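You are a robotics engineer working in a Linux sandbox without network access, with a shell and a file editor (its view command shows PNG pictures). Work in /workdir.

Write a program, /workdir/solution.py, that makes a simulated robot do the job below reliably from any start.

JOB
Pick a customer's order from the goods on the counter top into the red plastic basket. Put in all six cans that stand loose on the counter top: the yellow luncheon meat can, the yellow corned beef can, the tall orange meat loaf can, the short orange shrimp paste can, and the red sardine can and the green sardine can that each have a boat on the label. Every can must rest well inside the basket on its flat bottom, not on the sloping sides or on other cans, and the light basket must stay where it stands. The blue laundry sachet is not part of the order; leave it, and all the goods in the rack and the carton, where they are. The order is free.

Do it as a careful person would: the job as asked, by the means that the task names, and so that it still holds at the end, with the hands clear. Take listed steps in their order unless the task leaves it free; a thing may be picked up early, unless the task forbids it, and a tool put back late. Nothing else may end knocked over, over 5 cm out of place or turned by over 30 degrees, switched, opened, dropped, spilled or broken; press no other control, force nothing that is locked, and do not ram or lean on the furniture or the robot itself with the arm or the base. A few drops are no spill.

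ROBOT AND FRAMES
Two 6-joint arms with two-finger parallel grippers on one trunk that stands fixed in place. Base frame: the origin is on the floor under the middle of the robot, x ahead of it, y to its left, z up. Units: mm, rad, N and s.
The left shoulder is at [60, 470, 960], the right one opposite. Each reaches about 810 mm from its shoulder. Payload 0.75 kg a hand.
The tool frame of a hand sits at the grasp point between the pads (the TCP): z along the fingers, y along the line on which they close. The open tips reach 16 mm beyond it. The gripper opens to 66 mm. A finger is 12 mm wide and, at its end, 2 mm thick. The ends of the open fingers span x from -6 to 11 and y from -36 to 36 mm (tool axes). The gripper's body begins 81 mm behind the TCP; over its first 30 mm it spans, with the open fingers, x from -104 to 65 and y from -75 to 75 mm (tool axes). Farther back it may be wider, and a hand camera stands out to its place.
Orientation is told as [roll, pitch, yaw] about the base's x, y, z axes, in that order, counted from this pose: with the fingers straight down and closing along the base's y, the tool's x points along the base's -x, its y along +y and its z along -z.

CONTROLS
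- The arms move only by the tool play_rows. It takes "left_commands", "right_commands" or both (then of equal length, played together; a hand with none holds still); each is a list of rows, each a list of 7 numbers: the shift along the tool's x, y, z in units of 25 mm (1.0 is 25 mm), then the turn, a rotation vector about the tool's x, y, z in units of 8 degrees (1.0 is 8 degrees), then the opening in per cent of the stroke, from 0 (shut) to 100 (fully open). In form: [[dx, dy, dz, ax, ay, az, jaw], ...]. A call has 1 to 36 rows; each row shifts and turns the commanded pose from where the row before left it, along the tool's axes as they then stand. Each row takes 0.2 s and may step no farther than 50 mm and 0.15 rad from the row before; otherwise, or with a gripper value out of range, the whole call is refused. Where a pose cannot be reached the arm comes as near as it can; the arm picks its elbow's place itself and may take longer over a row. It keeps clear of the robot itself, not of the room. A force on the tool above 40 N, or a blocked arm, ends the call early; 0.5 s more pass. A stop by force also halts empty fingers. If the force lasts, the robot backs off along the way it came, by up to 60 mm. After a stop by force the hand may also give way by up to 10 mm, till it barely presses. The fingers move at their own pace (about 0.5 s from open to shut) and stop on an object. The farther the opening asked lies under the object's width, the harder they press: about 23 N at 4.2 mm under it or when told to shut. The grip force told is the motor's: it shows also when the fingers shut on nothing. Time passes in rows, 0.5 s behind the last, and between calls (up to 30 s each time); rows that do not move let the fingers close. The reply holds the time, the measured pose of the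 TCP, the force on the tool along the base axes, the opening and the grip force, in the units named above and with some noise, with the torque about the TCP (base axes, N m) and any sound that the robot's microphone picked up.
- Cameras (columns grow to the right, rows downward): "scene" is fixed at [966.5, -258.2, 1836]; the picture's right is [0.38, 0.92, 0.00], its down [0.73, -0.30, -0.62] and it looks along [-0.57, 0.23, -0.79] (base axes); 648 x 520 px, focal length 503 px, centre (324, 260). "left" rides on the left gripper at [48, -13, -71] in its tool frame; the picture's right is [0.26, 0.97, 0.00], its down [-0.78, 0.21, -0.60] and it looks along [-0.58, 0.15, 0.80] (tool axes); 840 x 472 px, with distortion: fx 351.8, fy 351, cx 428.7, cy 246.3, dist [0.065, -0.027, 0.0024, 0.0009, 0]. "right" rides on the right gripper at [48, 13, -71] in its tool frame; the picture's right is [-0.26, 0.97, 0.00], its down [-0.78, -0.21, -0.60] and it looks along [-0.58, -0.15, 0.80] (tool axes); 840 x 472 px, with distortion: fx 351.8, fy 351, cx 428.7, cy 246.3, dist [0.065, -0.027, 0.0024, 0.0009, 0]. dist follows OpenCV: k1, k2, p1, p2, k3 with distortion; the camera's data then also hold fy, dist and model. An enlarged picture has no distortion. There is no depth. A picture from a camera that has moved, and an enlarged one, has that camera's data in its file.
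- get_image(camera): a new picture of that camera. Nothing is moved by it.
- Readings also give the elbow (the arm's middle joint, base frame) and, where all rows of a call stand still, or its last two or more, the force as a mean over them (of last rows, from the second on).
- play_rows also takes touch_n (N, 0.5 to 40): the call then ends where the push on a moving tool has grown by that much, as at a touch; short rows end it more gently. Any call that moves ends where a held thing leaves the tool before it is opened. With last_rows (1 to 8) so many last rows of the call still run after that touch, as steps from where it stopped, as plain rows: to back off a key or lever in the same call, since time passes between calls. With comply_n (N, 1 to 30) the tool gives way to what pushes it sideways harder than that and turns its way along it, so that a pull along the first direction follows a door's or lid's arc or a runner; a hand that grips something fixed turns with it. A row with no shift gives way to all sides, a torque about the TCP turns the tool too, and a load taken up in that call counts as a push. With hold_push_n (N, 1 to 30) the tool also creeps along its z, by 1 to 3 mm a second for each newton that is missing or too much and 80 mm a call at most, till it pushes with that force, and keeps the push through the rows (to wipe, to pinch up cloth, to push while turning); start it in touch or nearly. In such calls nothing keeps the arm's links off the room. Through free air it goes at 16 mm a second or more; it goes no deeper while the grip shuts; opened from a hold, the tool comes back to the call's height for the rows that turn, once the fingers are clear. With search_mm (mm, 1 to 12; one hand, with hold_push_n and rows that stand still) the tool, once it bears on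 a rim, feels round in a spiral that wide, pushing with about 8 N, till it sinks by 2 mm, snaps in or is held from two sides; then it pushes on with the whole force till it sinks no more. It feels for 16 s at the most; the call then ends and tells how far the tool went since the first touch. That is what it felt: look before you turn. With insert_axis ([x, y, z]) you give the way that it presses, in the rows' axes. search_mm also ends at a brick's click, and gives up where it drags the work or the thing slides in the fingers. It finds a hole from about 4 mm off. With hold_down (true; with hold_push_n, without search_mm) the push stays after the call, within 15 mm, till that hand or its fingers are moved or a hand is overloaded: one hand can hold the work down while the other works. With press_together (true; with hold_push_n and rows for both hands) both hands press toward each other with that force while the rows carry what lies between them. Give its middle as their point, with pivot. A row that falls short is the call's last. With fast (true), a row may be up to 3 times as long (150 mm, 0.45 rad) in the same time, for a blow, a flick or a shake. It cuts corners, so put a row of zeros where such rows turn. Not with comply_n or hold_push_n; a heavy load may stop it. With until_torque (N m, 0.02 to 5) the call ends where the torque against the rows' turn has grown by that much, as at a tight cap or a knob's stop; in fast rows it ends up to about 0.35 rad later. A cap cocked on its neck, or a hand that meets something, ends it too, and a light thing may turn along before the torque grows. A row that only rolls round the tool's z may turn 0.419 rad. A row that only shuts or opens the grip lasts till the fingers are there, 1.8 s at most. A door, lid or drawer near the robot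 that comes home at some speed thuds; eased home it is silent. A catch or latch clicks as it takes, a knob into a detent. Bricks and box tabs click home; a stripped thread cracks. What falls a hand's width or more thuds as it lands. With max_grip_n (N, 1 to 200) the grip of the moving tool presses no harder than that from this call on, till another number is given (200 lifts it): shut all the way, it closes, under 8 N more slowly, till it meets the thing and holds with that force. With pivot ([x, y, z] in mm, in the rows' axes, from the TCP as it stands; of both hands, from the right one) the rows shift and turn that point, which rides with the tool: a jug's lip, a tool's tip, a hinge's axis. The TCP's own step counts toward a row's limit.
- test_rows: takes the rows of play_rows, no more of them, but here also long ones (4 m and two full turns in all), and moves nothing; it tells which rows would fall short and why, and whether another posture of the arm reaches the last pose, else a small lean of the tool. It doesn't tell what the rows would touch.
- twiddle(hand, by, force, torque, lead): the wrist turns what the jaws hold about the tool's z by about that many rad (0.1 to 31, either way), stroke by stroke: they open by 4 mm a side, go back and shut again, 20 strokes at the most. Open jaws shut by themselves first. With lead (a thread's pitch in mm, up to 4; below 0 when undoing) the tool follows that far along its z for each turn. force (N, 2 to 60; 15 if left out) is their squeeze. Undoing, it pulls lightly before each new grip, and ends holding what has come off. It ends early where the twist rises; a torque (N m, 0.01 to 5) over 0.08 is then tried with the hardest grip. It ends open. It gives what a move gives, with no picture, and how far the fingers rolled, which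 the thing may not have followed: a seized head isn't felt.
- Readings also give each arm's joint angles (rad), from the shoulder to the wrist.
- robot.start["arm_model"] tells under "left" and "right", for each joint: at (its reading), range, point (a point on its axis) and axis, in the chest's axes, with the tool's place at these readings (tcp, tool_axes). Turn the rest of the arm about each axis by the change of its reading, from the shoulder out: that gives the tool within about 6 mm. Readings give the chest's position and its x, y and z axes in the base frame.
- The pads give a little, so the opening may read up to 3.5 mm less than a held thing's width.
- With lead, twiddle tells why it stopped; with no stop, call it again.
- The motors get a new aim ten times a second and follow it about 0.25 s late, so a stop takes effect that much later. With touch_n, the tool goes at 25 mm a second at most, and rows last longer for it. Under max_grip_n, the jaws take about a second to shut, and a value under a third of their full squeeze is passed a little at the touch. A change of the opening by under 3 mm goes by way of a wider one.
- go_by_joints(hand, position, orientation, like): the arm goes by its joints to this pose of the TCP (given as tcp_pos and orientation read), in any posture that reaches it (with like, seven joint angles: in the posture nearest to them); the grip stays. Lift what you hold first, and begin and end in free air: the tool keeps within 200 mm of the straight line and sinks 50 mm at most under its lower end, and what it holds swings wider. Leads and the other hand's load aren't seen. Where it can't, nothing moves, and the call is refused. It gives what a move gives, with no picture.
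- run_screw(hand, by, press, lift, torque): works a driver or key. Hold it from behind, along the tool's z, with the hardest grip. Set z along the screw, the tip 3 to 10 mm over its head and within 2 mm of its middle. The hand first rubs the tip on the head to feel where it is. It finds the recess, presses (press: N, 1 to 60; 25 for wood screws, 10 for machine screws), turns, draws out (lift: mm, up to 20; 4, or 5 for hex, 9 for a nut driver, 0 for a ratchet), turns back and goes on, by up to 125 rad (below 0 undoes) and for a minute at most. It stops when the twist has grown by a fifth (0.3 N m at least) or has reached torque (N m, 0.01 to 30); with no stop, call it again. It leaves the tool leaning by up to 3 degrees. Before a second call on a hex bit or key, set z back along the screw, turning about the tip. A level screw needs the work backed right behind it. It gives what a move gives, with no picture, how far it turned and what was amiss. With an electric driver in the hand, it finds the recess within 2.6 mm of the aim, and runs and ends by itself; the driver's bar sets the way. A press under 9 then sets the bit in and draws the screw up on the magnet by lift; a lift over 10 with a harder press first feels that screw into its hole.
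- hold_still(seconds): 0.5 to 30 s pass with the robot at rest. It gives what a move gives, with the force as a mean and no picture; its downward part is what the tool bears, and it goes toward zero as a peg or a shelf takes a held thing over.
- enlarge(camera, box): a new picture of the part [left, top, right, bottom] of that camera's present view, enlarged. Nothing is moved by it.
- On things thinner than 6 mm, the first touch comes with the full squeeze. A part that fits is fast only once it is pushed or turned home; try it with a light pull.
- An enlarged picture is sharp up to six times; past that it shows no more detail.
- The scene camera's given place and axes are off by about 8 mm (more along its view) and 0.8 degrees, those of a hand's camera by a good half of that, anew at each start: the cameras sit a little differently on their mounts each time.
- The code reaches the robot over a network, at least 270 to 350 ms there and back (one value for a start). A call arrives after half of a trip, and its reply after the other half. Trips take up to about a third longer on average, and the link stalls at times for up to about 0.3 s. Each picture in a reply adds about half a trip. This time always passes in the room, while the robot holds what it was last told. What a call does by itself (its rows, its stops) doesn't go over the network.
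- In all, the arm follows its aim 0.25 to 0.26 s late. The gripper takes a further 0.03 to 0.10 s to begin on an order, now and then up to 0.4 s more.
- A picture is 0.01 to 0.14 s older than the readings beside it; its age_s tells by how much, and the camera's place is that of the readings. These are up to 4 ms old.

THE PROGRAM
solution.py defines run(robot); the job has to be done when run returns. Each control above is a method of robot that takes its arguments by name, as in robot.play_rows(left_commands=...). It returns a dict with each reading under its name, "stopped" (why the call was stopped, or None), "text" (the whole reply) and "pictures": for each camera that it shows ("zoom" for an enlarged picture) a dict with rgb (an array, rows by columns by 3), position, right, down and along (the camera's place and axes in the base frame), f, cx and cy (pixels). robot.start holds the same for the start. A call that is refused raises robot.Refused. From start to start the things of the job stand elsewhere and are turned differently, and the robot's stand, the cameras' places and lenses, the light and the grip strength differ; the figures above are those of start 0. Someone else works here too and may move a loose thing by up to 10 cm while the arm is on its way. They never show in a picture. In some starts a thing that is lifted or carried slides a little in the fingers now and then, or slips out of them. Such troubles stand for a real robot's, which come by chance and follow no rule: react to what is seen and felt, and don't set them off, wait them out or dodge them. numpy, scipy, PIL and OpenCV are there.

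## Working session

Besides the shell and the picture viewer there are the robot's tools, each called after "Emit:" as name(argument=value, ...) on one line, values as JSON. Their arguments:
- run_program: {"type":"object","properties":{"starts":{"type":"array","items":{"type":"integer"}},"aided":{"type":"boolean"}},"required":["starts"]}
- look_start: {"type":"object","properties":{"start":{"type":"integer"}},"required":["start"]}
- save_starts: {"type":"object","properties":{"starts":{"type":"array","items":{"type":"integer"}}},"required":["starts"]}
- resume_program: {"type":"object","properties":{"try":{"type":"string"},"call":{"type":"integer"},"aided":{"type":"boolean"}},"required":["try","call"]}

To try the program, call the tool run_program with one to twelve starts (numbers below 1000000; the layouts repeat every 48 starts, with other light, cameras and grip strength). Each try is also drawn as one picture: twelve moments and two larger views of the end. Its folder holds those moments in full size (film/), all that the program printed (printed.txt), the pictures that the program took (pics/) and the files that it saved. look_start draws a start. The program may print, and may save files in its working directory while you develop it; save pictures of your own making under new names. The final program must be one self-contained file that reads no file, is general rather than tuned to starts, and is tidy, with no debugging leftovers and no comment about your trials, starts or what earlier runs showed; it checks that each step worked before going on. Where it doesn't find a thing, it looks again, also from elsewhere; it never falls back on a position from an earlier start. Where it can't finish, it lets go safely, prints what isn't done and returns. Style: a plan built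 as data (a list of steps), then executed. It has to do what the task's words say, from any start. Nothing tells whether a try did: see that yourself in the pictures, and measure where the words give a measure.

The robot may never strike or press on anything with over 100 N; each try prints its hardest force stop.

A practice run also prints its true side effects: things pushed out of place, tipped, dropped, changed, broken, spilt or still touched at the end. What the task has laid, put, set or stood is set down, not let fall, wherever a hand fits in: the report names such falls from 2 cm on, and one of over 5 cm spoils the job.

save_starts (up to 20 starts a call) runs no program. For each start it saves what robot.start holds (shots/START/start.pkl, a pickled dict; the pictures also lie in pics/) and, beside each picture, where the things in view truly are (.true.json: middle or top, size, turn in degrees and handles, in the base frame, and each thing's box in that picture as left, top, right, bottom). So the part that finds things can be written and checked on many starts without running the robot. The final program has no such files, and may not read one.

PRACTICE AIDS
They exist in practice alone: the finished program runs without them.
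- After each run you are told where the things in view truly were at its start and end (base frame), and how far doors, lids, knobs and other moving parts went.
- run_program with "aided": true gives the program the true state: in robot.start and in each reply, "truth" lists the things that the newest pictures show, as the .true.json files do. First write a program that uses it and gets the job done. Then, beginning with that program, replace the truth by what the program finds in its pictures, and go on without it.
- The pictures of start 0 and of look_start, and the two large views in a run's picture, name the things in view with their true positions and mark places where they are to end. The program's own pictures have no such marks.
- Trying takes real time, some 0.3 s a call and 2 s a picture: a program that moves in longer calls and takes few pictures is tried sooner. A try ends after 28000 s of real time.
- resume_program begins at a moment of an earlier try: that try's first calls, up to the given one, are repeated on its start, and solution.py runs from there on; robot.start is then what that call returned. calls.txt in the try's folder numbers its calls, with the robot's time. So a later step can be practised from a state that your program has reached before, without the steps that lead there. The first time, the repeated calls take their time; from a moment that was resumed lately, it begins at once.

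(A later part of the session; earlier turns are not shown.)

Emit:
run_program(starts=[15,34,50,53,54,56,57,68], aided=true)

```text
start 15: the program ran to its end; ended at 474 s after 217 calls; force stops 0; side effects: none; picture: runs/020_start15/film.png
truly, at the start (base frame, mm): shrimp paste can middle [465.0, -233.0, 947.0], turned -80.0 degrees; plastic basket middle [415.0, -16.0, 963.0], turned -163.0 degrees; luncheon meat can middle [298.0, 189.0, 964.0], turned 32.0 degrees; boat-label sardine can middle [313.0, -217.0, 964.0], turned -91.0 degrees; boat-label sardine can middle [646.0, 200.0, 964.0], turned -13.0 degrees; corned beef can middle [343.0, 348.0, 964.0], turned 44.0 degrees; meat loaf can middle [346.0, -339.0, 964.0], turned 4.0 degrees; red basket handle middle [396.0, 45.0, 1010.0], turned to -0.0 degrees (shut 0.0, open 180.0); sardine carton front flap middle [544.0, 400.0, 983.0], turned to 248.0 degrees (shut 0.0, open 252.0); card drawer middle [398.0, 432.0, 848.0], slid to 0.0 (shut 0.0, open 280.0); cloth drawer middle [398.0, -141.0, 848.0], slid to 0.0 (shut 0.0, open 280.0); fish-label sardine can middle [598.0, 487.0, 968.0], turned -92.0 degrees; sardine carton left flap middle [655.0, 570.0, 1017.0], turned to 186.0 degrees (shut 0.0, open 194.0); fish-label sardine can middle [655.0, 487.0, 968.0], turned -163.0 degrees; fish-label sardine can middle [655.0, 429.0, 968.0], turned 19.0 degrees; fish-label sardine can middle [655.0, 371.0, 968.0], turned 2.0 degrees
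truly, at the end (base frame, mm): shrimp paste can middle [437.0, 37.0, 950.0], turned -41.0 degrees; plastic basket middle [415.0, -16.0, 963.0], turned -163.0 degrees; luncheon meat can middle [373.0, 19.0, 967.0], turned 22.0 degrees; boat-label sardine can middle [495.0, 11.0, 967.0], turned -102.0 degrees; boat-label sardine can middle [646.0, 200.0, 964.0], turned -13.0 degrees; corned beef can middle [396.0, -65.0, 967.0], turned -16.0 degrees; meat loaf can middle [453.0, -39.0, 967.0], turned 4.0 degrees; red basket handle middle [396.0, 46.0, 1010.0], turned to -0.0 degrees (shut 0.0, open 180.0); cloth drawer middle [398.0, -141.0, 848.0], slid to 0.0 (shut 0.0, open 280.0); card drawer middle [398.0, 432.0, 848.0], slid to 0.0 (shut 0.0, open 280.0)
truly, parts that move: red basket handle turns from 0 (shut) to 180 (open) degrees: -0 at the start, -0 to -0 on the way, -0 at the end; sardine carton front flap turns from 0 (shut) to 252 (open) degrees: 248 at the start, 248 to 248 on the way, 248 at the end; card drawer slides from 0 (shut) to 280 (open) mm: 0 at the start, 0 to 0 on the way, 0 at the end; cloth drawer slides from 0 (shut) to 280 (open) mm: 0 at the start, 0 to 0 on the way, 0 at the end; sardine carton left flap turns from 0 (shut) to 194 (open) degrees: 186 at the start, 186 to 186 on the way, 186 at the end; sardine carton right flap turns from 0 (shut) to 194 (open) degrees: 186 at the start, 186 to 186 on the way, 186 at the end
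Trouble: the left hand does not see the red can.
Trouble: the left hand does not see the red can.
Not done: the red can could not be stood in the basket.

start 34: the program ran to its end; ended at 535 s after 270 calls; force stops 2, the hardest at 40 N; side effects: none; picture: runs/020_start34/film.png
truly, at the start (base frame, mm): shrimp paste can middle [473.0, -285.0, 947.0], turned -18.0 degrees; plastic basket middle [418.0, 1.0, 963.0], turned 68.0 degrees; luncheon meat can middle [438.0, 317.0, 964.0], turned 70.0 degrees; boat-label sardine can middle [360.0, -212.0, 964.0], turned 15.0 degrees; boat-label sardine can middle [621.0, 189.0, 964.0], turned -56.0 degrees; corned beef can middle [538.0, 426.0, 964.0], turned -92.0 degrees; meat loaf can middle [452.0, -429.0, 964.0], turned -90.0 degrees; card drawer middle [448.0, 432.0, 848.0], slid to 0.0 (shut 0.0, open 280.0); sardine carton front flap middle [593.0, 400.0, 983.0], turned to 248.0 degrees (shut 0.0, open 252.0); fish-label sardine can middle [648.0, 487.0, 968.0], turned -92.0 degrees; price card middle [630.0, -350.0, 920.0], turned -82.0 degrees; sardine carton left flap middle [705.0, 571.0, 1017.0], turned to 186.0 degrees (shut 0.0, open 194.0); fish-label sardine can middle [705.0, 487.0, 968.0], turned -163.0 degrees; fish-label sardine can middle [705.0, 429.0, 968.0], turned 19.0 degrees
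truly, at the end (base frame, mm): shrimp paste can middle [462.0, 0.0, 950.0], turned -44.0 degrees; plastic basket middle [419.0, 1.0, 963.0], turned 68.0 degrees; luncheon meat can middle [398.0, 66.0, 967.0], turned 54.0 degrees; boat-label sardine can middle [359.0, -59.0, 967.0], turned -4.0 degrees; boat-label sardine can middle [429.0, -53.0, 967.0], turned -108.0 degrees; corned beef can middle [385.0, 3.0, 967.0], turned 178.0 degrees; meat loaf can middle [465.0, 63.0, 967.0], turned -48.0 degrees
truly, parts that move: card drawer slides from 0 (shut) to 280 (open) mm: 0 at the start, 0 to 0 on the way, 0 at the end; sardine carton front flap turns from 0 (shut) to 252 (open) degrees: 248 at the start, 248 to 248 on the way, 248 at the end; sardine carton left flap turns from 0 (shut) to 194 (open) degrees: 186 at the start, 186 to 186 on the way, 186 at the end; red basket handle turns from 0 (shut) to 180 (open) degrees: -0 at the start, -0 to -0 on the way, -0 at the end; sardine carton right flap turns from 0 (shut) to 194 (open) degrees: 186 at the start, 186 to 186 on the way, 186 at the end; cloth drawer slides from 0 (shut) to 280 (open) mm: 0 at the start, 0 to 0 on the way, 0 at the end; sardine carton back flap turns from 0 (shut) to 196 (open) degrees: 192 at the start, 192 to 192 on the way, 192 at the end
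Trouble: the right hand does not see the short can.

start 50: the program ran to its end; ended at 392 s after 218 calls; force stops 3, the hardest at 40 N; side effects: none; picture: runs/020_start50/film.png
truly, at the start (base frame, mm): shrimp paste can middle [577.0, -196.0, 947.0], turned 118.0 degrees; plastic basket middle [417.0, -14.0, 963.0], turned -89.0 degrees; luncheon meat can middle [520.0, 180.0, 964.0], turned 170.0 degrees; boat-label sardine can middle [485.0, -317.0, 964.0], turned 175.0 degrees; boat-label sardine can middle [579.0, 264.0, 964.0], turned 4.0 degrees; corned beef can middle [541.0, 373.0, 964.0], turned 142.0 degrees; meat loaf can middle [405.0, -393.0, 964.0], turned 134.0 degrees; card drawer middle [498.0, 382.0, 848.0], slid to 0.0 (shut 0.0, open 280.0); sardine carton front flap middle [643.0, 350.0, 983.0], turned to 248.0 degrees (shut 0.0, open 252.0); fish-label sardine can middle [698.0, 437.0, 968.0], turned -92.0 degrees
truly, at the end (base frame, mm): shrimp paste can middle [470.0, -27.0, 950.0], turned 98.0 degrees; plastic basket middle [419.0, -13.0, 963.0], turned -89.0 degrees; luncheon meat can middle [439.0, -83.0, 967.0], turned 130.0 degrees; boat-label sardine can middle [394.0, -7.0, 967.0], turned -125.0 degrees; boat-label sardine can middle [452.0, 40.0, 967.0], turned -16.0 degrees; corned beef can middle [391.0, 63.0, 967.0], turned 102.0 degrees; meat loaf can middle [374.0, -71.0, 967.0], turned 144.0 degrees; red basket handle middle [355.0, -14.0, 1010.0], turned to -0.0 degrees (shut 0.0, open 180.0)
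truly, parts that move: card drawer slides from 0 (shut) to 280 (open) mm: 0 at the start, 0 to 0 on the way, 0 at the end; sardine carton front flap turns from 0 (shut) to 252 (open) degrees: 248 at the start, 248 to 248 on the way, 248 at the end; red basket handle turns from 0 (shut) to 180 (open) degrees: -0 at the start, -0 to -0 on the way, -0 at the end; cloth drawer slides from 0 (shut) to 280 (open) mm: 0 at the start, 0 to 0 on the way, 0 at the end; sardine carton right flap turns from 0 (shut) to 194 (open) degrees: 186 at the start, 186 to 186 on the way, 186 at the end; sardine carton left flap turns from 0 (shut) to 194 (open) degrees: 186 at the start, 186 to 186 on the way, 186 at the end

start 53: the program ran to its end; ended at 395 s after 220 calls; force stops 3, the hardest at 40 N; side effects: none; picture: runs/020_start53/film.png
truly, at the start (base frame, mm): shrimp paste can middle [612.0, -204.0, 947.0], turned -17.0 degrees; plastic basket middle [504.0, 20.0, 963.0], turned -177.0 degrees; luncheon meat can middle [482.0, 204.0, 964.0], turned 82.0 degrees; boat-label sardine can middle [408.0, -220.0, 964.0], turned -67.0 degrees; boat-label sardine can middle [588.0, 202.0, 964.0], turned 76.0 degrees; corned beef can middle [469.0, 410.0, 964.0], turned 165.0 degrees; meat loaf can middle [479.0, -324.0, 964.0], turned 160.0 degrees; red basket handle middle [501.0, 84.0, 1010.0], turned to -0.0 degrees (shut 0.0, open 180.0)
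truly, at the end (base frame, mm): shrimp paste can middle [554.0, 63.0, 950.0], turned 13.0 degrees; plastic basket middle [504.0, 20.0, 963.0], turned -177.0 degrees; luncheon meat can middle [583.0, 7.0, 967.0], turned 73.0 degrees; boat-label sardine can middle [517.0, 8.0, 967.0], turned -105.0 degrees; boat-label sardine can middle [482.0, 68.0, 967.0], turned 27.0 degrees; corned beef can middle [425.0, 28.0, 967.0], turned 155.0 degrees; meat loaf can middle [461.0, -29.0, 967.0], turned -151.0 degrees
truly, parts that move: red basket handle turns from 0 (shut) to 180 (open) degrees: -0 at the start, -0 to -0 on the way, -0 at the end; sardine carton right flap turns from 0 (shut) to 194 (open) degrees: 186 at the start, 186 to 186 on the way, 186 at the end; sardine carton front flap turns from 0 (shut) to 252 (open) degrees: 248 at the start, 248 to 248 on the way, 248 at the end; cloth drawer slides from 0 (shut) to 280 (open) mm: 0 at the start, 0 to 0 on the way, 0 at the end; card drawer slides from 0 (shut) to 280 (open) mm: 0 at the start, 0 to 0 on the way, 0 at the end; sardine carton left flap turns from 0 (shut) to 194 (open) degrees: 186 at the start, 186 to 186 on the way, 186 at the end

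start 54: the program ran to its end; ended at 518 s after 260 calls; force stops 1, the hardest at 40 N; side effects: shrimp paste can was let fall 4 cm into its place; picture: runs/020_start54/film.png
truly, at the start (base frame, mm): shrimp paste can middle [588.0, -57.0, 947.0], turned -84.0 degrees; plastic basket middle [425.0, 121.0, 963.0], turned -92.0 degrees; luncheon meat can middle [360.0, 431.0, 964.0], turned 5.0 degrees; boat-label sardine can middle [340.0, -196.0, 964.0], turned -24.0 degrees; boat-label sardine can middle [434.0, 332.0, 964.0], turned -160.0 degrees; corned beef can middle [403.0, 589.0, 964.0], turned -123.0 degrees; meat loaf can middle [526.0, -189.0, 964.0], turned -86.0 degrees; red basket handle middle [361.0, 124.0, 1010.0], turned to -0.0 degrees (shut 0.0, open 180.0); sardine carton front flap middle [593.0, 400.0, 983.0], turned to 248.0 degrees (shut 0.0, open 252.0); card drawer middle [448.0, 432.0, 848.0], slid to 0.0 (shut 0.0, open 280.0); price card middle [630.0, -350.0, 920.0], turned -82.0 degrees
truly, at the end (base frame, mm): shrimp paste can middle [685.0, -70.0, 947.0], turned -102.0 degrees; plastic basket middle [427.0, 122.0, 963.0], turned -93.0 degrees; luncheon meat can middle [412.0, 39.0, 967.0], turned -80.0 degrees; boat-label sardine can middle [426.0, 206.0, 967.0], turned -31.0 degrees; boat-label sardine can middle [464.0, 82.0, 967.0], turned 128.0 degrees; corned beef can middle [472.0, 157.0, 967.0], turned -142.0 degrees; meat loaf can middle [381.0, 165.0, 967.0], turned -44.0 degrees; red basket handle middle [362.0, 126.0, 1010.0], turned to -0.0 degrees (shut 0.0, open 180.0)
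truly, parts that move: red basket handle turns from 0 (shut) to 180 (open) degrees: -0 at the start, -0 to -0 on the way, -0 at the end; sardine carton front flap turns from 0 (shut) to 252 (open) degrees: 248 at the start, 248 to 248 on the way, 248 at the end; card drawer slides from 0 (shut) to 280 (open) mm: 0 at the start, 0 to 0 on the way, 0 at the end; sardine carton right flap turns from 0 (shut) to 194 (open) degrees: 186 at the start, 186 to 186 on the way, 186 at the end; cloth drawer slides from 0 (shut) to 280 (open) mm: 0 at the start, 0 to 0 on the way, 0 at the end; sardine carton left flap turns from 0 (shut) to 194 (open) degrees: 186 at the start, 186 to 186 on the way, 186 at the end
Trouble: the can slipped out of the fingers.
Not done: the short can could not be stood in the basket.

start 56: the program ran to its end; ended at 373 s after 211 calls; force stops 0; side effects: none; picture: runs/020_start56/film.png
truly, at the start (base frame, mm): shrimp paste can middle [570.0, -339.0, 947.0], turned -28.0 degrees; plastic basket middle [443.0, -22.0, 963.0], turned 105.0 degrees; luncheon meat can middle [414.0, 205.0, 964.0], turned -17.0 degrees; boat-label sardine can middle [434.0, -260.0, 964.0], turned 148.0 degrees; boat-label sardine can middle [530.0, 323.0, 964.0], turned 28.0 degrees; corned beef can middle [383.0, 390.0, 964.0], turned 109.0 degrees; meat loaf can middle [486.0, -368.0, 964.0], turned -179.0 degrees; card drawer middle [498.0, 432.0, 848.0], slid to 0.0 (shut 0.0, open 280.0); sardine carton front flap middle [643.0, 400.0, 983.0], turned to 248.0 degrees (shut 0.0, open 252.0); fish-label sardine can middle [698.0, 487.0, 968.0], turned -92.0 degrees
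truly, at the end (base frame, mm): shrimp paste can middle [463.0, 43.0, 950.0], turned 31.0 degrees; plastic basket middle [443.0, -22.0, 963.0], turned 105.0 degrees; luncheon meat can middle [486.0, -22.0, 967.0], turned -27.0 degrees; boat-label sardine can middle [417.0, -82.0, 967.0], turned 148.0 degrees; boat-label sardine can middle [400.0, -20.0, 967.0], turned -43.0 degrees; corned beef can middle [403.0, 49.0, 967.0], turned 78.0 degrees; meat loaf can middle [486.0, -92.0, 967.0], turned 171.0 degrees
truly, parts that move: card drawer slides from 0 (shut) to 280 (open) mm: 0 at the start, 0 to 0 on the way, 0 at the end; sardine carton front flap turns from 0 (shut) to 252 (open) degrees: 248 at the start, 248 to 248 on the way, 248 at the end; red basket handle turns from 0 (shut) to 180 (open) degrees: -0 at the start, -0 to -0 on the way, -0 at the end; cloth drawer slides from 0 (shut) to 280 (open) mm: 0 at the start, 0 to 0 on the way, 0 at the end; sardine carton right flap turns from 0 (shut) to 194 (open) degrees: 186 at the start, 186 to 186 on the way, 186 at the end; sardine carton left flap turns from 0 (shut) to 194 (open) degrees: 186 at the start, 186 to 186 on the way, 186 at the end

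start 57: the program ran to its end; ended at 527 s after 283 calls; force stops 0; side effects: none; picture: runs/020_start57/film.png
truly, at the start (base frame, mm): shrimp paste can middle [543.0, -225.0, 947.0], turned -43.0 degrees; plastic basket middle [510.0, 63.0, 963.0], turned 180.0 degrees; luncheon meat can middle [409.0, 240.0, 964.0], turned 94.0 degrees; boat-label sardine can middle [416.0, -275.0, 964.0], turned -14.0 degrees; boat-label sardine can middle [524.0, 221.0, 964.0], turned -96.0 degrees; corned beef can middle [390.0, 332.0, 964.0], turned 134.0 degrees; meat loaf can middle [493.0, -433.0, 964.0], turned -24.0 degrees; card drawer middle [498.0, 432.0, 848.0], slid to 0.0 (shut 0.0, open 280.0); red basket handle middle [510.0, 127.0, 1010.0], turned to -0.0 degrees (shut 0.0, open 180.0); sardine carton front flap middle [643.0, 400.0, 983.0], turned to 248.0 degrees (shut 0.0, open 252.0); cloth drawer middle [498.0, -141.0, 848.0], slid to 0.0 (shut 0.0, open 280.0)
truly, at the end (base frame, mm): shrimp paste can middle [544.0, 19.0, 950.0], turned -56.0 degrees; plastic basket middle [511.0, 64.0, 963.0], turned 178.0 degrees; luncheon meat can middle [538.0, 100.0, 967.0], turned 112.0 degrees; boat-label sardine can middle [433.0, 66.0, 967.0], turned 44.0 degrees; boat-label sardine can middle [474.0, 32.0, 967.0], turned -98.0 degrees; corned beef can middle [595.0, 65.0, 967.0], turned 165.0 degrees; meat loaf can middle [477.0, 113.0, 967.0], turned 47.0 degrees
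truly, parts that move: card drawer slides from 0 (shut) to 280 (open) mm: 0 at the start, 0 to 0 on the way, 0 at the end; red basket handle turns from 0 (shut) to 180 (open) degrees: -0 at the start, -0 to -0 on the way, -0 at the end; sardine carton front flap turns from 0 (shut) to 252 (open) degrees: 248 at the start, 248 to 248 on the way, 248 at the end; cloth drawer slides from 0 (shut) to 280 (open) mm: 0 at the start, 0 to 0 on the way, 0 at the end; sardine carton right flap turns from 0 (shut) to 194 (open) degrees: 186 at the start, 186 to 186 on the way, 186 at the end; sardine carton left flap turns from 0 (shut) to 194 (open) degrees: 186 at the start, 186 to 186 on the way, 186 at the end

start 68: the program ran to its end; ended at 406 s after 217 calls; force stops 0; side effects: none; picture: runs/020_start68/film.png
truly, at the start (base frame, mm): shrimp paste can middle [614.0, -267.0, 947.0], turned -47.0 degrees; plastic basket middle [519.0, -8.0, 963.0], turned -170.0 degrees; luncheon meat can middle [523.0, 167.0, 964.0], turned -91.0 degrees; boat-label sardine can middle [419.0, -175.0, 964.0], turned -178.0 degrees; boat-label sardine can middle [694.0, 287.0, 964.0], turned -114.0 degrees; corned beef can middle [416.0, 359.0, 964.0], turned -58.0 degrees; meat loaf can middle [444.0, -284.0, 964.0], turned -87.0 degrees; red basket handle middle [508.0, 55.0, 1010.0], turned to -0.0 degrees (shut 0.0, open 180.0)
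truly, at the end (base frame, mm): shrimp paste can middle [566.0, 37.0, 950.0], turned -67.0 degrees; plastic basket middle [519.0, -8.0, 963.0], turned -170.0 degrees; luncheon meat can middle [502.0, 38.0, 967.0], turned -121.0 degrees; boat-label sardine can middle [450.0, 5.0, 967.0], turned -137.0 degrees; boat-label sardine can middle [592.0, -14.0, 967.0], turned -174.0 degrees; corned beef can middle [528.0, -31.0, 967.0], turned -50.0 degrees; meat loaf can middle [470.0, -55.0, 967.0], turned -47.0 degrees
truly, parts that move: red basket handle turns from 0 (shut) to 180 (open) degrees: -0 at the start, -0 to -0 on the way, -0 at the end; cloth drawer slides from 0 (shut) to 280 (open) mm: 0 at the start, 0 to 0 on the way, 0 at the end; sardine carton right flap turns from 0 (shut) to 194 (open) degrees: 186 at the start, 186 to 186 on the way, 186 at the end; sardine carton front flap turns from 0 (shut) to 252 (open) degrees: 248 at the start, 248 to 248 on the way, 248 at the end; sardine carton back flap turns from 0 (shut) to 196 (open) degrees: 192 at the start, 192 to 192 on the way, 192 at the end; card drawer slides from 0 (shut) to 280 (open) mm: 0 at the start, 0 to 0 on the way, 0 at the end
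```

```bash
cd /workdir; sed -n '/drawn/,$p' runs/020_start15/notes.txt | cut -c1-230 | grep -v '^PLAN'| head -40; echo; echo ==== 34;  grep -v -E '^   (load|shut|open)' runs/020_start34/notes.txt | cut -c1-250 | head -24; echo ==== 54; grep -v -E '^   (loc|load|shut|open)' runs/020_start54/notes.txt | cut -c1-250 | head -22; for s in 34 50 53 54 56 57 68; do grep -E '^END' runs/020_start$s/notes.txt | cut -c1-250; done; python t/place.py runs/020_*
```

```text
MOVE 183 t347 left red[648, 199] [ 5. 75.  0.] -> red[513, 187] [ 5. 75.  0.] depth 36.0 18.0 slant drawn
!! 185 Trouble: the left hand does not see the red can.
  look_at 192 [648.1 198.7] None
  look_at 196 [413.7 -17.5] None
SURVEY 200 t412 cpu144 green[495, 11]P e0; yellow[372, 22]P e3; yellow[395, -62]P e3; orange[453, -39]P e0; short[437, 39]P e2; red[646, 203] e3 | scores [0.95, 0.91, 0.9, 0.85, 0.76, 0.61]
MOVE 200 t412 left red[646, 203] [ 5. 75.  0.] -> red[511, 191] [ 5. 75.  0.] depth 36.0 18.0 slant drawn
!! 202 Trouble: the left hand does not see the red can.
  look_at 209 [646.5 202.8] None
  look_at 213 [413.7 -17.5] None
SURVEY 217 t474 cpu176 green[495, 11]P e0; yellow[372, 22]P e3; yellow[395, -62]P e3; orange[453, -39]P e0; short[437, 39]P e2; red[649, 205] e6 | scores [0.95, 0.91, 0.9, 0.85, 0.76, 0.6]
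END t474 calls 217 cpu 185 [('short', 14.2, 0, 923.0), ('yellow', 14.6, 0, 923.0), ('green', 11.5, 0, 923.0), ('red', -226.7, 0, 920.0), ('yellow', 18.2, 0, 923.0), ('orange', 26.8, 0, 923.0)]
!! 217 Not done: the red can could not be stood in the basket.

==== 34
  look_at 11 [416.6  25.2] left
  look_at 15 [416.6  25.2] right
FIX 20 basket [421.5   1. ] 66 (array([418.,   1.]), 68.0) carton [714.7 404. ] [705. 400.] sachet [753.6 -50.9] shift [  5.  -24.2   0.6] drift {'left': array([-3.7, -0.4,  0. ]), 'right': array([3.7, 0.4, 0. ])} twist [array([-1.3, -0. ,  3. ]), ar
  look_at 25 [540.5 425.2] None
  look_at 29 [310.3  35.1] None
SURVEY 33 t67 cpu21 orange[456, -422] e8; green[363, -209] e4; yellow[547, 424] e9; yellow[440, 316] e2; short[476, -281] e5; red[626, 188] e5 | scores [0.89, 0.85, 0.84, 0.77, 0.73, 0.68]
PLAN 33 cpu43 [('r', 'short', 'short[470, 67]P'), ('l', 'yellow', 'yellow[443, -62]P'), ('l', 'red', 'red[467, 1]P'), ('l', 'yellow', 'yellow[404, 61]P'), ('r', 'green', 'green[377, -65]P'), ('r', 'orange', 'orange[377, 1]P')]
PLAN 33 cpu43 [('l', 'red', 'red[563, 199]'), ('r', 'short', 'short[470, 67]P'), ('l', 'yellow', 'yellow[443, -62]P'), ('l', 'red', 'red[467, 1]P'), ('l', 'yellow', 'yellow[404, 61]P'), ('r', 'green', 'green[377, -65]P'), ('r', 'orange', 'orange[377,
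MOVE 33 t67 left red[626, 188] [-10.  63.  -0.] -> red[563, 199] [-10.  63.  -0.] depth 30.0 0.0 slant drawn
   loc 35 d11 clear 0.61 moved [1.8 1.1 0.9] lid-tcp [ 99.1   3.8 -96.6] err [-1.6 -1.5  0. ] ('seen-true', array([ 3.9, -0.6,  0.7]))
   loc 40 d7 clear 0.71 moved [-4.6  3.5 -2.7] lid-tcp [44.3  5.1  3.3] err [-1.5 -0.6 -0.3] ('seen-true', array([-2.1,  3.2, -2.1]))
   loc 42 d4 clear 0.69 moved [ 1.9 -0.6  0.5] lid-tcp [50.2  0.5  3.9] err [-0.5 -1.3  1.3] ('seen-true', array([-0.8,  2.5, -1.6]))
   loc 44 d4 clear 0.67 moved [-1.2 -0.4  1.1] lid-tcp [ 0.4 -0.6 33.4] err [-1.4 -0.8 -0.9] ('seen-true', array([-1.4,  2.2, -0.5]))
SURVEY 59 t132 cpu54 orange[456, -422] e8; green[363, -209] e4; red[561, 196] e4; yellow[440, 316] e2; short[476, -281] e5; yellow[541, 425] e3 | scores [0.99, 0.95, 0.87, 0.87, 0.83, 0.7]
PLAN 59 cpu64 [('r', 'short', 'short[470, 67]P'), ('l', 'yellow', 'yellow[440, -62]P'), ('l', 'red', 'red[467, 1]P'), ('r', 'orange', 'orange[374, -59]P'), ('l', 'yellow', 'yellow[407, 64]P'), ('r', 'green', 'green[377, 7]P')]
MOVE 59 t132 right short[476, -281] [110.  41.   0.] -> short[470, 67]P [50. 41.  0.] depth 14.0 0.0  
   loc 61 d11 clear 0.65 moved [ 1.  -6.3 -1.8] lid-tcp [ 107.4   -6.1 -133.6] err [-2.  -0.9  0.8] ('seen-true', array([ 8.2, -2.2, -1.8]))
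!! 66 Trouble: the right hand does not see the short can.
  look_at 75 [ 476.  -281.2] None
SURVEY 79 t189 cpu74 orange[456, -422] e8; green[363, -209] e4; yellow[440, 316] e2; red[561, 196] e4; short[473, -287] e2; yellow[541, 425] e3 | scores [0.99, 0.95, 0.87, 0.86, 0.85, 0.7]
PLAN 79 cpu83 [('r', 'short', 'short[470, 1]P'), ('r', 'green', 'green[470, 67]P'), ('l', 'red', 'red[443, -59]P'), ('r', 'orange', 'orange[377, -65]P'), ('l', 'yellow', 'yellow[404, 61]P'), ('l', 'yellow', 'yellow[392, -2]P')]
MOVE 79 t189 right short[473, -287] [50. 35.  0.] -> short[470, 1]P [20. 35.  0.] depth 14.0 0.0  
   loc 81 d11 clear 0.65 moved [ 2.6 -0.6 -0.3] lid-tcp [ 111.    -2.9 -131.1] err [-2.3  0.4 -0.2] ('seen-true', array([ 6.7, -2.9, -0.3]))
   loc 86 d7 clear 0.65 moved [-11.7   6.5  -6.7] lid-tcp [  7.1  15.  -36.7] err [-0.6 -1.9  1. ] ('seen-true', array([-5.9,  3.6, -6.9]))
==== 54
  look_at 11 [422.6 120.3] left
  look_at 15 [422.6 120.3] right
FIX 20 basket [426.4 120.9] 267 (array([425., 121.]), -92.0) carton [710.7 406. ] [705. 400.] sachet [666.1  82.5] shift [ 3.8  0.6 -5. ] drift {'left': array([-0.8, -2.1,  0. ]), 'right': array([0.8, 2.1, 0. ])} twist [array([ 1.8,  1.2, -2.8]), arr
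SURVEY 25 t37 cpu16 yellow[406, 596] e8; yellow[362, 435] e4; orange[527, -195] e6; short[590, -63] e6; green[339, -201] e5; red[436, 333] e2 | scores [0.89, 0.85, 0.8, 0.78, 0.78, 0.67]
PLAN 25 cpu34 [('r', 'short', 'short[356, -92]'), ('l', 'short', 'short[468, 82]P'), ('l', 'green', 'green[420, 37]P'), ('r', 'orange', 'orange[344, -68]'), ('l', 'orange', 'orange[387, 160]P'), ('l', 'yellow', 'yellow[435, 205]P'), ('l', 'yellow', '
MOVE 25 t37 right short[590, -63] [40. 41.  0.] -> short[356, -92] [ 0. 41.  0.] depth 14.0 0.0  
   STOP 36 stopped in row 7 (right hand): the held thing left the tool; the commanded pose is now the measured one []
!! 37 Trouble: the can slipped out of the fingers.
SURVEY 46 t98 cpu45 yellow[406, 596] e8; yellow[362, 435] e5; orange[527, -195] e6; green[339, -201] e5; red[436, 333] e2; short[688, -76] lying 347? e6 TILT90 | scores [0.99, 0.96, 0.9, 0.88, 0.77, 0.72]
PLAN 46 cpu58 [('l', 'yellow', 'yellow[474, 151]P'), ('r', 'orange', 'orange[356, -92]'), ('l', 'orange', 'orange[420, 37]P'), ('l', 'red', 'red[468, 82]P'), ('l', 'yellow', 'yellow[381, 160]P'), ('l', 'green', 'green[428, 400]'), ('l', 'green', 'gre
MOVE 46 t98 left yellow[406, 596] [20. 28.  0.] -> yellow[474, 151]P [ 0. 28.  0.] depth 14.0 0.0  
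SURVEY 77 t174 cpu72 yellow[362, 435] e5; short[688, -76] lying 347? e6 TILT90; orange[527, -195] e6; green[339, -201] e5; yellow[473, 156]P e1; red[436, 333] e3 | scores [0.96, 0.91, 0.9, 0.88, 0.85, 0.79]
PLAN 77 cpu80 [('l', 'yellow', 'yellow[417, 37]P'), ('l', 'red', 'red[468, 82]P'), ('r', 'orange', 'orange[344, -68]'), ('l', 'orange', 'orange[381, 160]P'), ('l', 'green', 'green[428, 400]'), ('l', 'green', 'green[429, 205]P')]
MOVE 77 t174 left yellow[362, 435] [-10.  28.   0.] -> yellow[417, 37]P [-90.  28.   0.] depth 14.0 0.0  
SURVEY 107 t234 cpu90 yellow[416, 34]P e4; short[688, -76] lying 347? e6 TILT90; orange[527, -195] e6; yellow[473, 156]P e1; green[339, -201] e5; red[436, 333] e3 | scores [1.03, 0.9, 0.9, 0.88, 0.88, 0.8]
MOVE 107 t234 left red[436, 333] [-20.  28.   0.] -> red[468, 82]P [-90.  28.   0.] depth 14.0 0.0  
SURVEY 137 t285 cpu100 yellow[416, 34]P e4; red[469, 79]P e4; orange[527, -195] e6; short[688, -76] lying 347? e6 TILT90; yellow[473, 156]P e1; green[339, -201] e5 | scores [1.02, 1.02, 0.9, 0.9, 0.89, 0.88]
MOVE 137 t285 right orange[527, -195] [30. 28.  0.] -> orange[344, -68] [50. 28.  0.] depth 14.0 0.0  
SURVEY 166 t335 cpu112 yellow[416, 34]P e4; red[469, 79]P e4; short[688, -76] lying 347? e6 TILT90; yellow[473, 156]P e1; orange[347, -69] e4; green[339, -201] e5 | scores [1.01, 1.01, 0.9, 0.89, 0.88, 0.86]
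MOVE 166 t335 left orange[344, -68] [-40.  28.   0.] -> orange[381, 160]P [-20.  28.   0.] depth 14.0 0.0  
SURVEY 197 t389 cpu125 yellow[416, 34]P e6; red[469, 79]P e6; yellow[473, 156]P e2; orange[381, 167]P e2; short[688, -76] lying 347? e6 TILT90; green[339, -201] e5 | scores [1.01, 1.01, 0.91, 0.9, 0.9, 0.87]
PLAN 197 cpu130 [('l', 'green', 'green[428, 400]'), ('l', 'green', 'green[429, 208]P')]
END t533 calls 270 cpu 172 [('short', 22.8, 0, 923.0), ('yellow', 8.6, 0, 923.0), ('green', 2.5, 0, 923.0), ('red', 24.1, 0, 923.0), ('yellow', 31.2, 0, 923.0), ('orange', 14.1, 0, 923.0)]
END t389 calls 218 cpu 102 [('short', 12.4, 0, 923.0), ('yellow', 18.0, 0, 923.0), ('green', 38.9, 0, 923.0), ('red', 17.4, 0, 923.0), ('yellow', 8.2, 0, 923.0), ('orange', 4.5, 0, 923.0)]
END t393 calls 220 cpu 109 [('short', 11.8, 0, 923.0), ('yellow', 12.5, 0, 923.0), ('green', 50.5, 0, 923.0), ('red', 13.4, 0, 923.0), ('yellow', 14.7, 0, 923.0), ('orange', 8.8, 0, 923.0)]
END t515 calls 260 cpu 162 [('short', -248.1, 90, 916.0), ('yellow', 10.4, 0, 923.0), ('green', 11.7, 0, 923.0), ('red', 18.6, 0, 923.0), ('yellow', 15.0, 0, 923.0), ('orange', 9.2, 0, 923.0)]
END t371 calls 211 cpu 104 [('short', 12.8, 0, 923.0), ('yellow', 21.9, 0, 923.0), ('green', 12.0, 0, 923.0), ('red', 22.3, 0, 923.0), ('yellow', 10.2, 0, 923.0), ('orange', 8.5, 0, 923.0)]
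END t524 calls 283 cpu 143 [('short', 15.2, 0, 923.0), ('yellow', 24.1, 0, 923.0), ('green', 18.0, 0, 923.0), ('red', 24.8, 0, 923.0), ('yellow', 11.8, 0, 923.0), ('orange', 11.0, 0, 923.0)]
END t404 calls 217 cpu 116 [('short', 14.6, 0, 923.0), ('yellow', 15.4, 0, 923.0), ('green', 17.2, 0, 923.0), ('red', 17.7, 0, 923.0), ('yellow', 39.7, 0, 923.0), ('orange', 12.0, 0, 923.0)]
n 46 radial/tangential error mean [-3.  -0.7] sd [3.  2.7] max 12.9
read miss mean [ 0.3 -1.2] sd [2.8 4.2]
planned wall [ 8.8 10.3 10.4 10.5 10.8 10.9 11.2 11.2 11.2 11.3 11.4 11.5] 
got [ 2.5  4.5  8.2  8.5  8.6  8.8  9.2 10.2 10.2 10.4 11.5 11.7]
[[-3.2  1.5 -0.2 -0.5]
 [-1.   1.4  0.4 -0.6]] [2.9 2.6]
```

```bash
cd /workdir && ls && wc -l src/*.py && cat build.sh use.sh && cat src/p0_head.py src/p1_geom.py
```

```text
__pycache__
aid.py
build.sh
dev.py
exp1.py
exp2.py
kin.py
lib.py
main.py
mont.py
mot.py
pics
runs
shots
showlog.py
solution.py
src
src_old
start0
t
t1.py
t2.py
t3.py
t4.py
tplan.py
use.sh
v
vis.py
  164 src/p0_head.py
  194 src/p1_geom.py
  200 src/p2a_plan.py
  117 src/p2b_awkward.py
  219 src/p3a_view.py
  228 src/p3b_find.py
  103 src/p3c_eyes.py
  197 src/p4_arm.py
  245 src/p5_job.py
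 1667 total
cd /workdir; cat src/p*.py > main.py
printf "import sys\nsys.path.insert(0,'/workdir')\nfrom $1 import run\n" > /workdir/solution.py
"""Picks the six loose cans from the counter top into the red basket.

The counter is surveyed in pictures, a list of moves is planned from a model of
the arms and hands, and the moves are carried out one by one under the eye of
the hand cameras. The counter is surveyed again after every move; where it is
not as the plan expects, the rest is planned anew from what is seen.
"""
from collections import Counter
from contextlib import suppress
from dataclasses import dataclass, replace
from functools import lru_cache, partial
from itertools import product

import cv2
import numpy as np
from scipy.spatial import cKDTree
from scipy.spatial.transform import Rotation

# Sizes, in mm.
COUNTER_Z = 920.0
CAN_R = 27.0
TALL, SHORT = 87.5, 54.0
FLOOR_Z = COUNTER_Z + 3.0           # the basket's flat bottom
FLOOR_AXES = (123.0, 91.0)
RIM_AXES = (134.3, 99.5)
RIM_R = 3.5
RIM_Z = COUNTER_Z + 86.0
HANDLE_AXES = (133.0, 95.0)         # the handle lies folded on one half of the rim
HANDLE_Z = RIM_Z + 8.0
CARTON_HALF = (95.0, 125.0)
CARTON_Z = COUNTER_Z + 103.0
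SIDE_FLAP, FRONT_FLAP = 95.0, 36.0  # how far they stand out

SHOULDER = {"left": np.array([60.0, 470.0, 960.0]), "right": np.array([60.0, -470.0, 960.0])}
HANDS = tuple(SHOULDER)
ARM = 605.8                         # shoulder to wrist, stretched
REACH = 594.0                       # as far as it is stretched here
HAND = 200.0                        # wrist to TCP
STROKE = 66.0
GRIP_DEPTH = 14.0                   # of the TCP under the lid
CAMERA = np.array([48, 0, -71])     # in the tool frame
PARK_Z, LOOK_Z = 1120.0, 1165.0     # of the TCP
UP = np.array([0.0, 0.0, 1.0])

ORDER = ("yellow", "yellow", "orange", "short", "red", "green")


@dataclass(eq=False)
class Can:
    """A can on the counter or in the basket; if it lies, `lying` is the heading from foot to lid."""
    kind: str
    xy: np.ndarray
    in_basket: bool = False
    lying: float = None
    packed: bool = False            # set down on the basket's flat bottom
    ends_known: bool = False        # the pull tab has shown which end is the lid

    @property
    def upright(self):
        return self.lying is None

    @property
    def colour(self):
        return "orange" if self.kind == "short" else self.kind

    @property
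    def height(self):
        return SHORT if self.kind == "short" else TALL

    @property
    def ground(self):
        return FLOOR_Z if self.in_basket else COUNTER_Z

    @property
    def top(self):
        return self.ground + (self.height if self.upright else 2 * CAN_R)

    @property
    def middle(self):
        return at_height(self.xy, (self.ground + self.top) / 2)

    @property
    def axis(self):
        return UP if self.upright else at_height(heading(self.lying), 0)

    @property
    def lid(self):
        return self.middle + self.axis * self.height / 2

    @property
    def foot(self):
        return self.middle - self.axis * self.height / 2


@dataclass
class Scene:
    """What stands on the counter. The basket is (x, y, yaw); `bounds` outlines known counter.

    `snags` holds the hand, its place and its axes wherever a move has gone wrong.
    """
    basket: np.ndarray
    cans: list
    carton: np.ndarray = None
    sachet: np.ndarray = None
    bounds: np.ndarray = None
    snags: tuple = ()

    def nearest(self, can):
        return min(self.cans, key=lambda other: length(other.xy - can.xy))

    def swapping(self, can, *others):
        """The scene without a can, or with another in its stead."""
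        gone = self.nearest(can)
        return replace(self, cans=[other for other in self.cans if other is not gone] + list(others))

    def matches(self, other):
        return (len(self.cans) == len(other.cans) and (self.basket == other.basket).all()
                and all(length(other.nearest(can).lid - can.lid) < 5 for can in self.cans))


def lacking(cans):
    """The kinds in the order that some cans do not make up."""
    return list((Counter(ORDER) - Counter(can.kind for can in cans)).elements())


@dataclass
class Move:
    """One step of the plan: a hand takes a can and sets it down as `goal`.

    `pick` and `place` are the hand's yaw, tilt and roll. The TCP goes `depth` under the lid and
    stays `shy` of the can's axis. The hand comes from above, or, if `slanting`, along its fingers.
    A can that is `drawn` stays on the counter all the way.
    """
    hand: str
    can: Can
    pick: np.ndarray
    goal: Can
    place: np.ndarray
    depth: float = GRIP_DEPTH
    shy: float = 0.0
    slanting: bool = False
    drawn: bool = False


class Trouble(Exception):
    """A step did not go as planned."""


class Stopped(Trouble):
    """An arm did not get to the end of a move."""


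class NotThere(Trouble):
    """A thing is not where it was taken to be."""


def persist(action, *arguments):
    """Does something, with two more tries where it runs into trouble."""
    for _ in range(2):
        with suppress(Trouble):
            return action(*arguments)
    return action(*arguments)


# ---------------------------------------------------------------- geometry

def heading(yaw):
    return np.stack([np.cos(yaw), np.sin(yaw)], -1)


def turned(xy, yaw):
    x, y, c, s = xy[..., 0], xy[..., 1], np.cos(yaw), np.sin(yaw)
    return np.stack([c * x - s * y, s * x + c * y], -1)


def at_height(xy, z):
    xy = np.asarray(xy, float)
    return np.concatenate([xy, np.broadcast_to(z, xy.shape[:-1])[..., None]], -1)


def length(v):
    return np.linalg.norm(v, axis=-1)


def unit(v):
    return v / np.maximum(length(v), 1e-9)[..., None]


def dot(a, b):
    return (a * b).sum(-1)


def wrap(angle):
    return (angle + np.pi) % (2 * np.pi) - np.pi


def rotation(vector):
    return Rotation.from_rotvec(vector).as_matrix()


def turning(a, b):
    """The least rotation that takes one direction to another."""
    return rotation(unit(np.cross(a, b)) * np.arccos(np.clip(dot(a, b), -1, 1))[..., None])


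def grid(*ranges):
    """All combinations of some ranges, one to a row."""
    return np.stack(np.meshgrid(*ranges, indexing="ij"), -1).reshape(-1, len(ranges)).astype(float)


def line(a, b, count):
    share = np.linspace(0, 1, count)[:, None]
    return np.asarray(a)[..., None, :] * (1 - share) + np.asarray(b)[..., None, :] * share


def oval(pose, axes, count):
    """Points round an oval at (x, y) or (x, y, yaw)."""
    ring = heading(np.linspace(0, 2 * np.pi, count, endpoint=False)) * axes
    return pose[..., None, :2] + turned(ring, pose[..., 2:3].sum(-1, keepdims=True))


def depth_inside(pose, axes, xy):
    """How far points lie inside an oval (negative outside)."""
    local = turned(xy - pose[:2], -pose[2]) / axes
    return np.sign(1 - length(local)) * cKDTree(oval(pose, axes, 180)).query(xy)[0]


def tool_axes(yaw, tilt, roll=0.0):
    """The fingers lean by `tilt` from straight down toward `yaw`; without roll they close level."""
    angles = np.stack(np.broadcast_arrays(roll, -tilt, yaw), -1)
    matrices = Rotation.from_euler("xyz", angles.reshape(-1, 3)).as_matrix()
    return matrices.reshape(angles.shape + (3,)) * (-1, 1, -1)


def tool_angles(axes):
    return Rotation.from_matrix(axes * (-1, 1, -1)).as_euler("xyz")[..., ::-1] * (1, -1, 1)


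def bearing(hand, xy):
    offset = xy[..., :2] - SHOULDER[hand][:2]
    return np.arctan2(offset[..., 1], offset[..., 0])


def posture(hand, tcp, axes):
    """The elbow's and the wrist's place from the shoulder, and the level axis that the arm bends about."""
    wrist = tcp - HAND * axes[..., 2] - SHOULDER[hand]
    side = unit(np.cross(UP, wrist))
    sag = np.sqrt(np.maximum(ARM ** 2 - dot(wrist, wrist), 0))[..., None]
    return (wrist + sag * np.cross(unit(wrist), side)) / 2, wrist, side


def stretch(hand, tcp, axes):
    """Shoulder-to-wrist distance of a pose; beyond reach where a wrist joint would be cramped."""
    elbow, wrist, side = posture(hand, tcp, axes)
    forearm = unit(wrist - elbow)
    bend, hinge = dot(forearm, axes[..., 2]), unit(np.cross(forearm, axes[..., 2]))
    good = ((length(wrist[..., :2]) > 110) & (bend < 0.96) & (bend > -0.53)
            & (dot(hinge, side) > -0.2) & (dot(hinge, axes[..., 1]) > -0.85))
    return np.where(good, length(wrist), 2 * ARM)


@lru_cache(None)
def hand_points(opening, spacing):
    """Points on the skin of a hand, in its tool frame."""
    boxes = [((-55, -75, -110), (25, 75, -81)),         # body
             ((40, -27, -90), (65, 27, -66)),           # camera, of either hand
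             ((-104, -25, -140), (-55, 25, -88)),       # block on the far side
             ((-35, -35, -235), (35, 35, -110))]        # wrist
    for z, side in product(np.arange(16, -81, -spacing), (-1, 1)):
        grown = min((16 - z) / 66, 1)
        boxes.append(((-6 - 18 * grown, side * opening / 2, z),
                      (11 + 16 * grown, side * (opening / 2 + 2.5 + 22 * grown), z)))
    skins = []
    for low, high in boxes:
        points = grid(*(np.linspace(a, b, int(np.ceil(abs(b - a) / spacing)) + 1) for a, b in zip(low, high)))
        skins.append(points[((points == low) | (points == high)).any(1)])
    return np.vstack(skins)


GAP_CELL, GAP_HALF = 2.0, 120


@lru_cache(None)
def underside(tilt, opening):
    """Height of a hand's underside over the TCP, as a map seen from above."""
    points = hand_points(opening, 1.4) @ tool_axes(0, tilt).T
    cell = np.clip(np.rint(points[:, :2] / GAP_CELL).astype(int) + GAP_HALF, 0, 2 * GAP_HALF)
    heights = np.full((2 * GAP_HALF + 1,) * 2, 1e3)
    np.minimum.at(heights, tuple(cell.T), points[:, 2])
    return heights


@lru_cache(None)
def gap_table(tilt, opening, radius, rise):
    """Gap between a hand and a post whose top is `rise` over the TCP, by the post's place.

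    Parts far from the TCP count as larger, since the hand's lean is not known well.
    """
    heights = underside(tilt, opening)
    table = np.full(heights.shape, 60.0, np.float32)
    for above in range(-24, 41, 2):
        solid = (heights <= rise + above).astype(np.uint8)
        if solid.any():
            outside, inside = (cv2.distanceTransform(m, cv2.DIST_L2, 5) for m in (1 - solid, solid))
            aside = (outside - np.maximum(inside - 1, 0)) * GAP_CELL - radius
            table = np.minimum(table, corner_gap(aside, above))
    far = length(np.moveaxis(np.indices(table.shape), 0, -1) - GAP_HALF) * GAP_CELL
    return table - (0.05 * np.maximum(far - radius - 40, 0)).astype(np.float32)


def corner_gap(a, b):
    """Distance from a solid's corner, given the distances from its two faces."""
    return np.hypot(np.maximum(a, 0), np.maximum(b, 0)) + np.minimum(np.maximum(a, b), 0)


def hand_gap(xy, z, yaw, tilt, opening, posts, radius, top):
    """Smallest gap between a hand that comes down to (xy, z) and a set of like posts."""
    table = gap_table(float(tilt), opening, radius, round(top - z))
    local = turned((posts - xy[..., None, :]).astype(np.float32), np.float32(-yaw))
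    cell = np.clip(np.rint(local / GAP_CELL).astype(int) + GAP_HALF, 0, 2 * GAP_HALF)
    return table[cell[..., 0], cell[..., 1]].min(-1)


def carton_posts(carton):
    """The outline of the carton with its open flaps, seen from above."""
    x, y = CARTON_HALF
    half = np.array([(x, y + SIDE_FLAP), (-x, y + SIDE_FLAP), (-x, y), (-x - FRONT_FLAP, y)])
    corners = np.vstack([half, half[::-1] * (1, -1)])
    return carton + np.vstack([np.linspace(a, b, int(length(b - a) / 8) + 2) for a, b in zip(corners, corners[1:])])


def carton_gap(carton, points):
    """Distance of points from the carton: its box with the hanging front flap, and its side flaps.

    These are about level, and give a little to a push from below.
    """
    (x, y), (dx, dy, z) = CARTON_HALF, np.moveaxis(points - at_height(carton, CARTON_Z), -1, 0)
    box = corner_gap(corner_gap(abs(dx + FRONT_FLAP / 2) - x - FRONT_FLAP / 2, abs(dy) - y), z)
    flaps = corner_gap(corner_gap(abs(dx) - x, abs(dy) - y - SIDE_FLAP), abs(z - 4) - 8)
    return np.minimum(box, flaps)


def clearance(scene, points):
    """Distance of points from the basket, the carton and the cans."""
    z = points[..., 2]
    axes = np.add(FLOOR_AXES, np.clip((z[..., None] - FLOOR_Z) / (RIM_Z - FLOOR_Z), 0, 1) * np.subtract(RIM_AXES, FLOOR_AXES))
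    local = turned(points[..., :2] - scene.basket[:2], -scene.basket[2]) / axes
    wall = (length(local) - 1) / np.maximum(length(unit(local) / axes), 1e-3)
    gap = corner_gap(abs(wall) - RIM_R, z - HANDLE_Z)
    if scene.carton is not None:
        gap = np.minimum(gap, carton_gap(scene.carton, points))
    for can in scene.cans:
        along = dot(points - can.middle, can.axis)
        across = length(points - can.middle - along[..., None] * can.axis)
        gap = np.minimum(gap, corner_gap(across - CAN_R, abs(along) - can.height / 2))
    return gap
```

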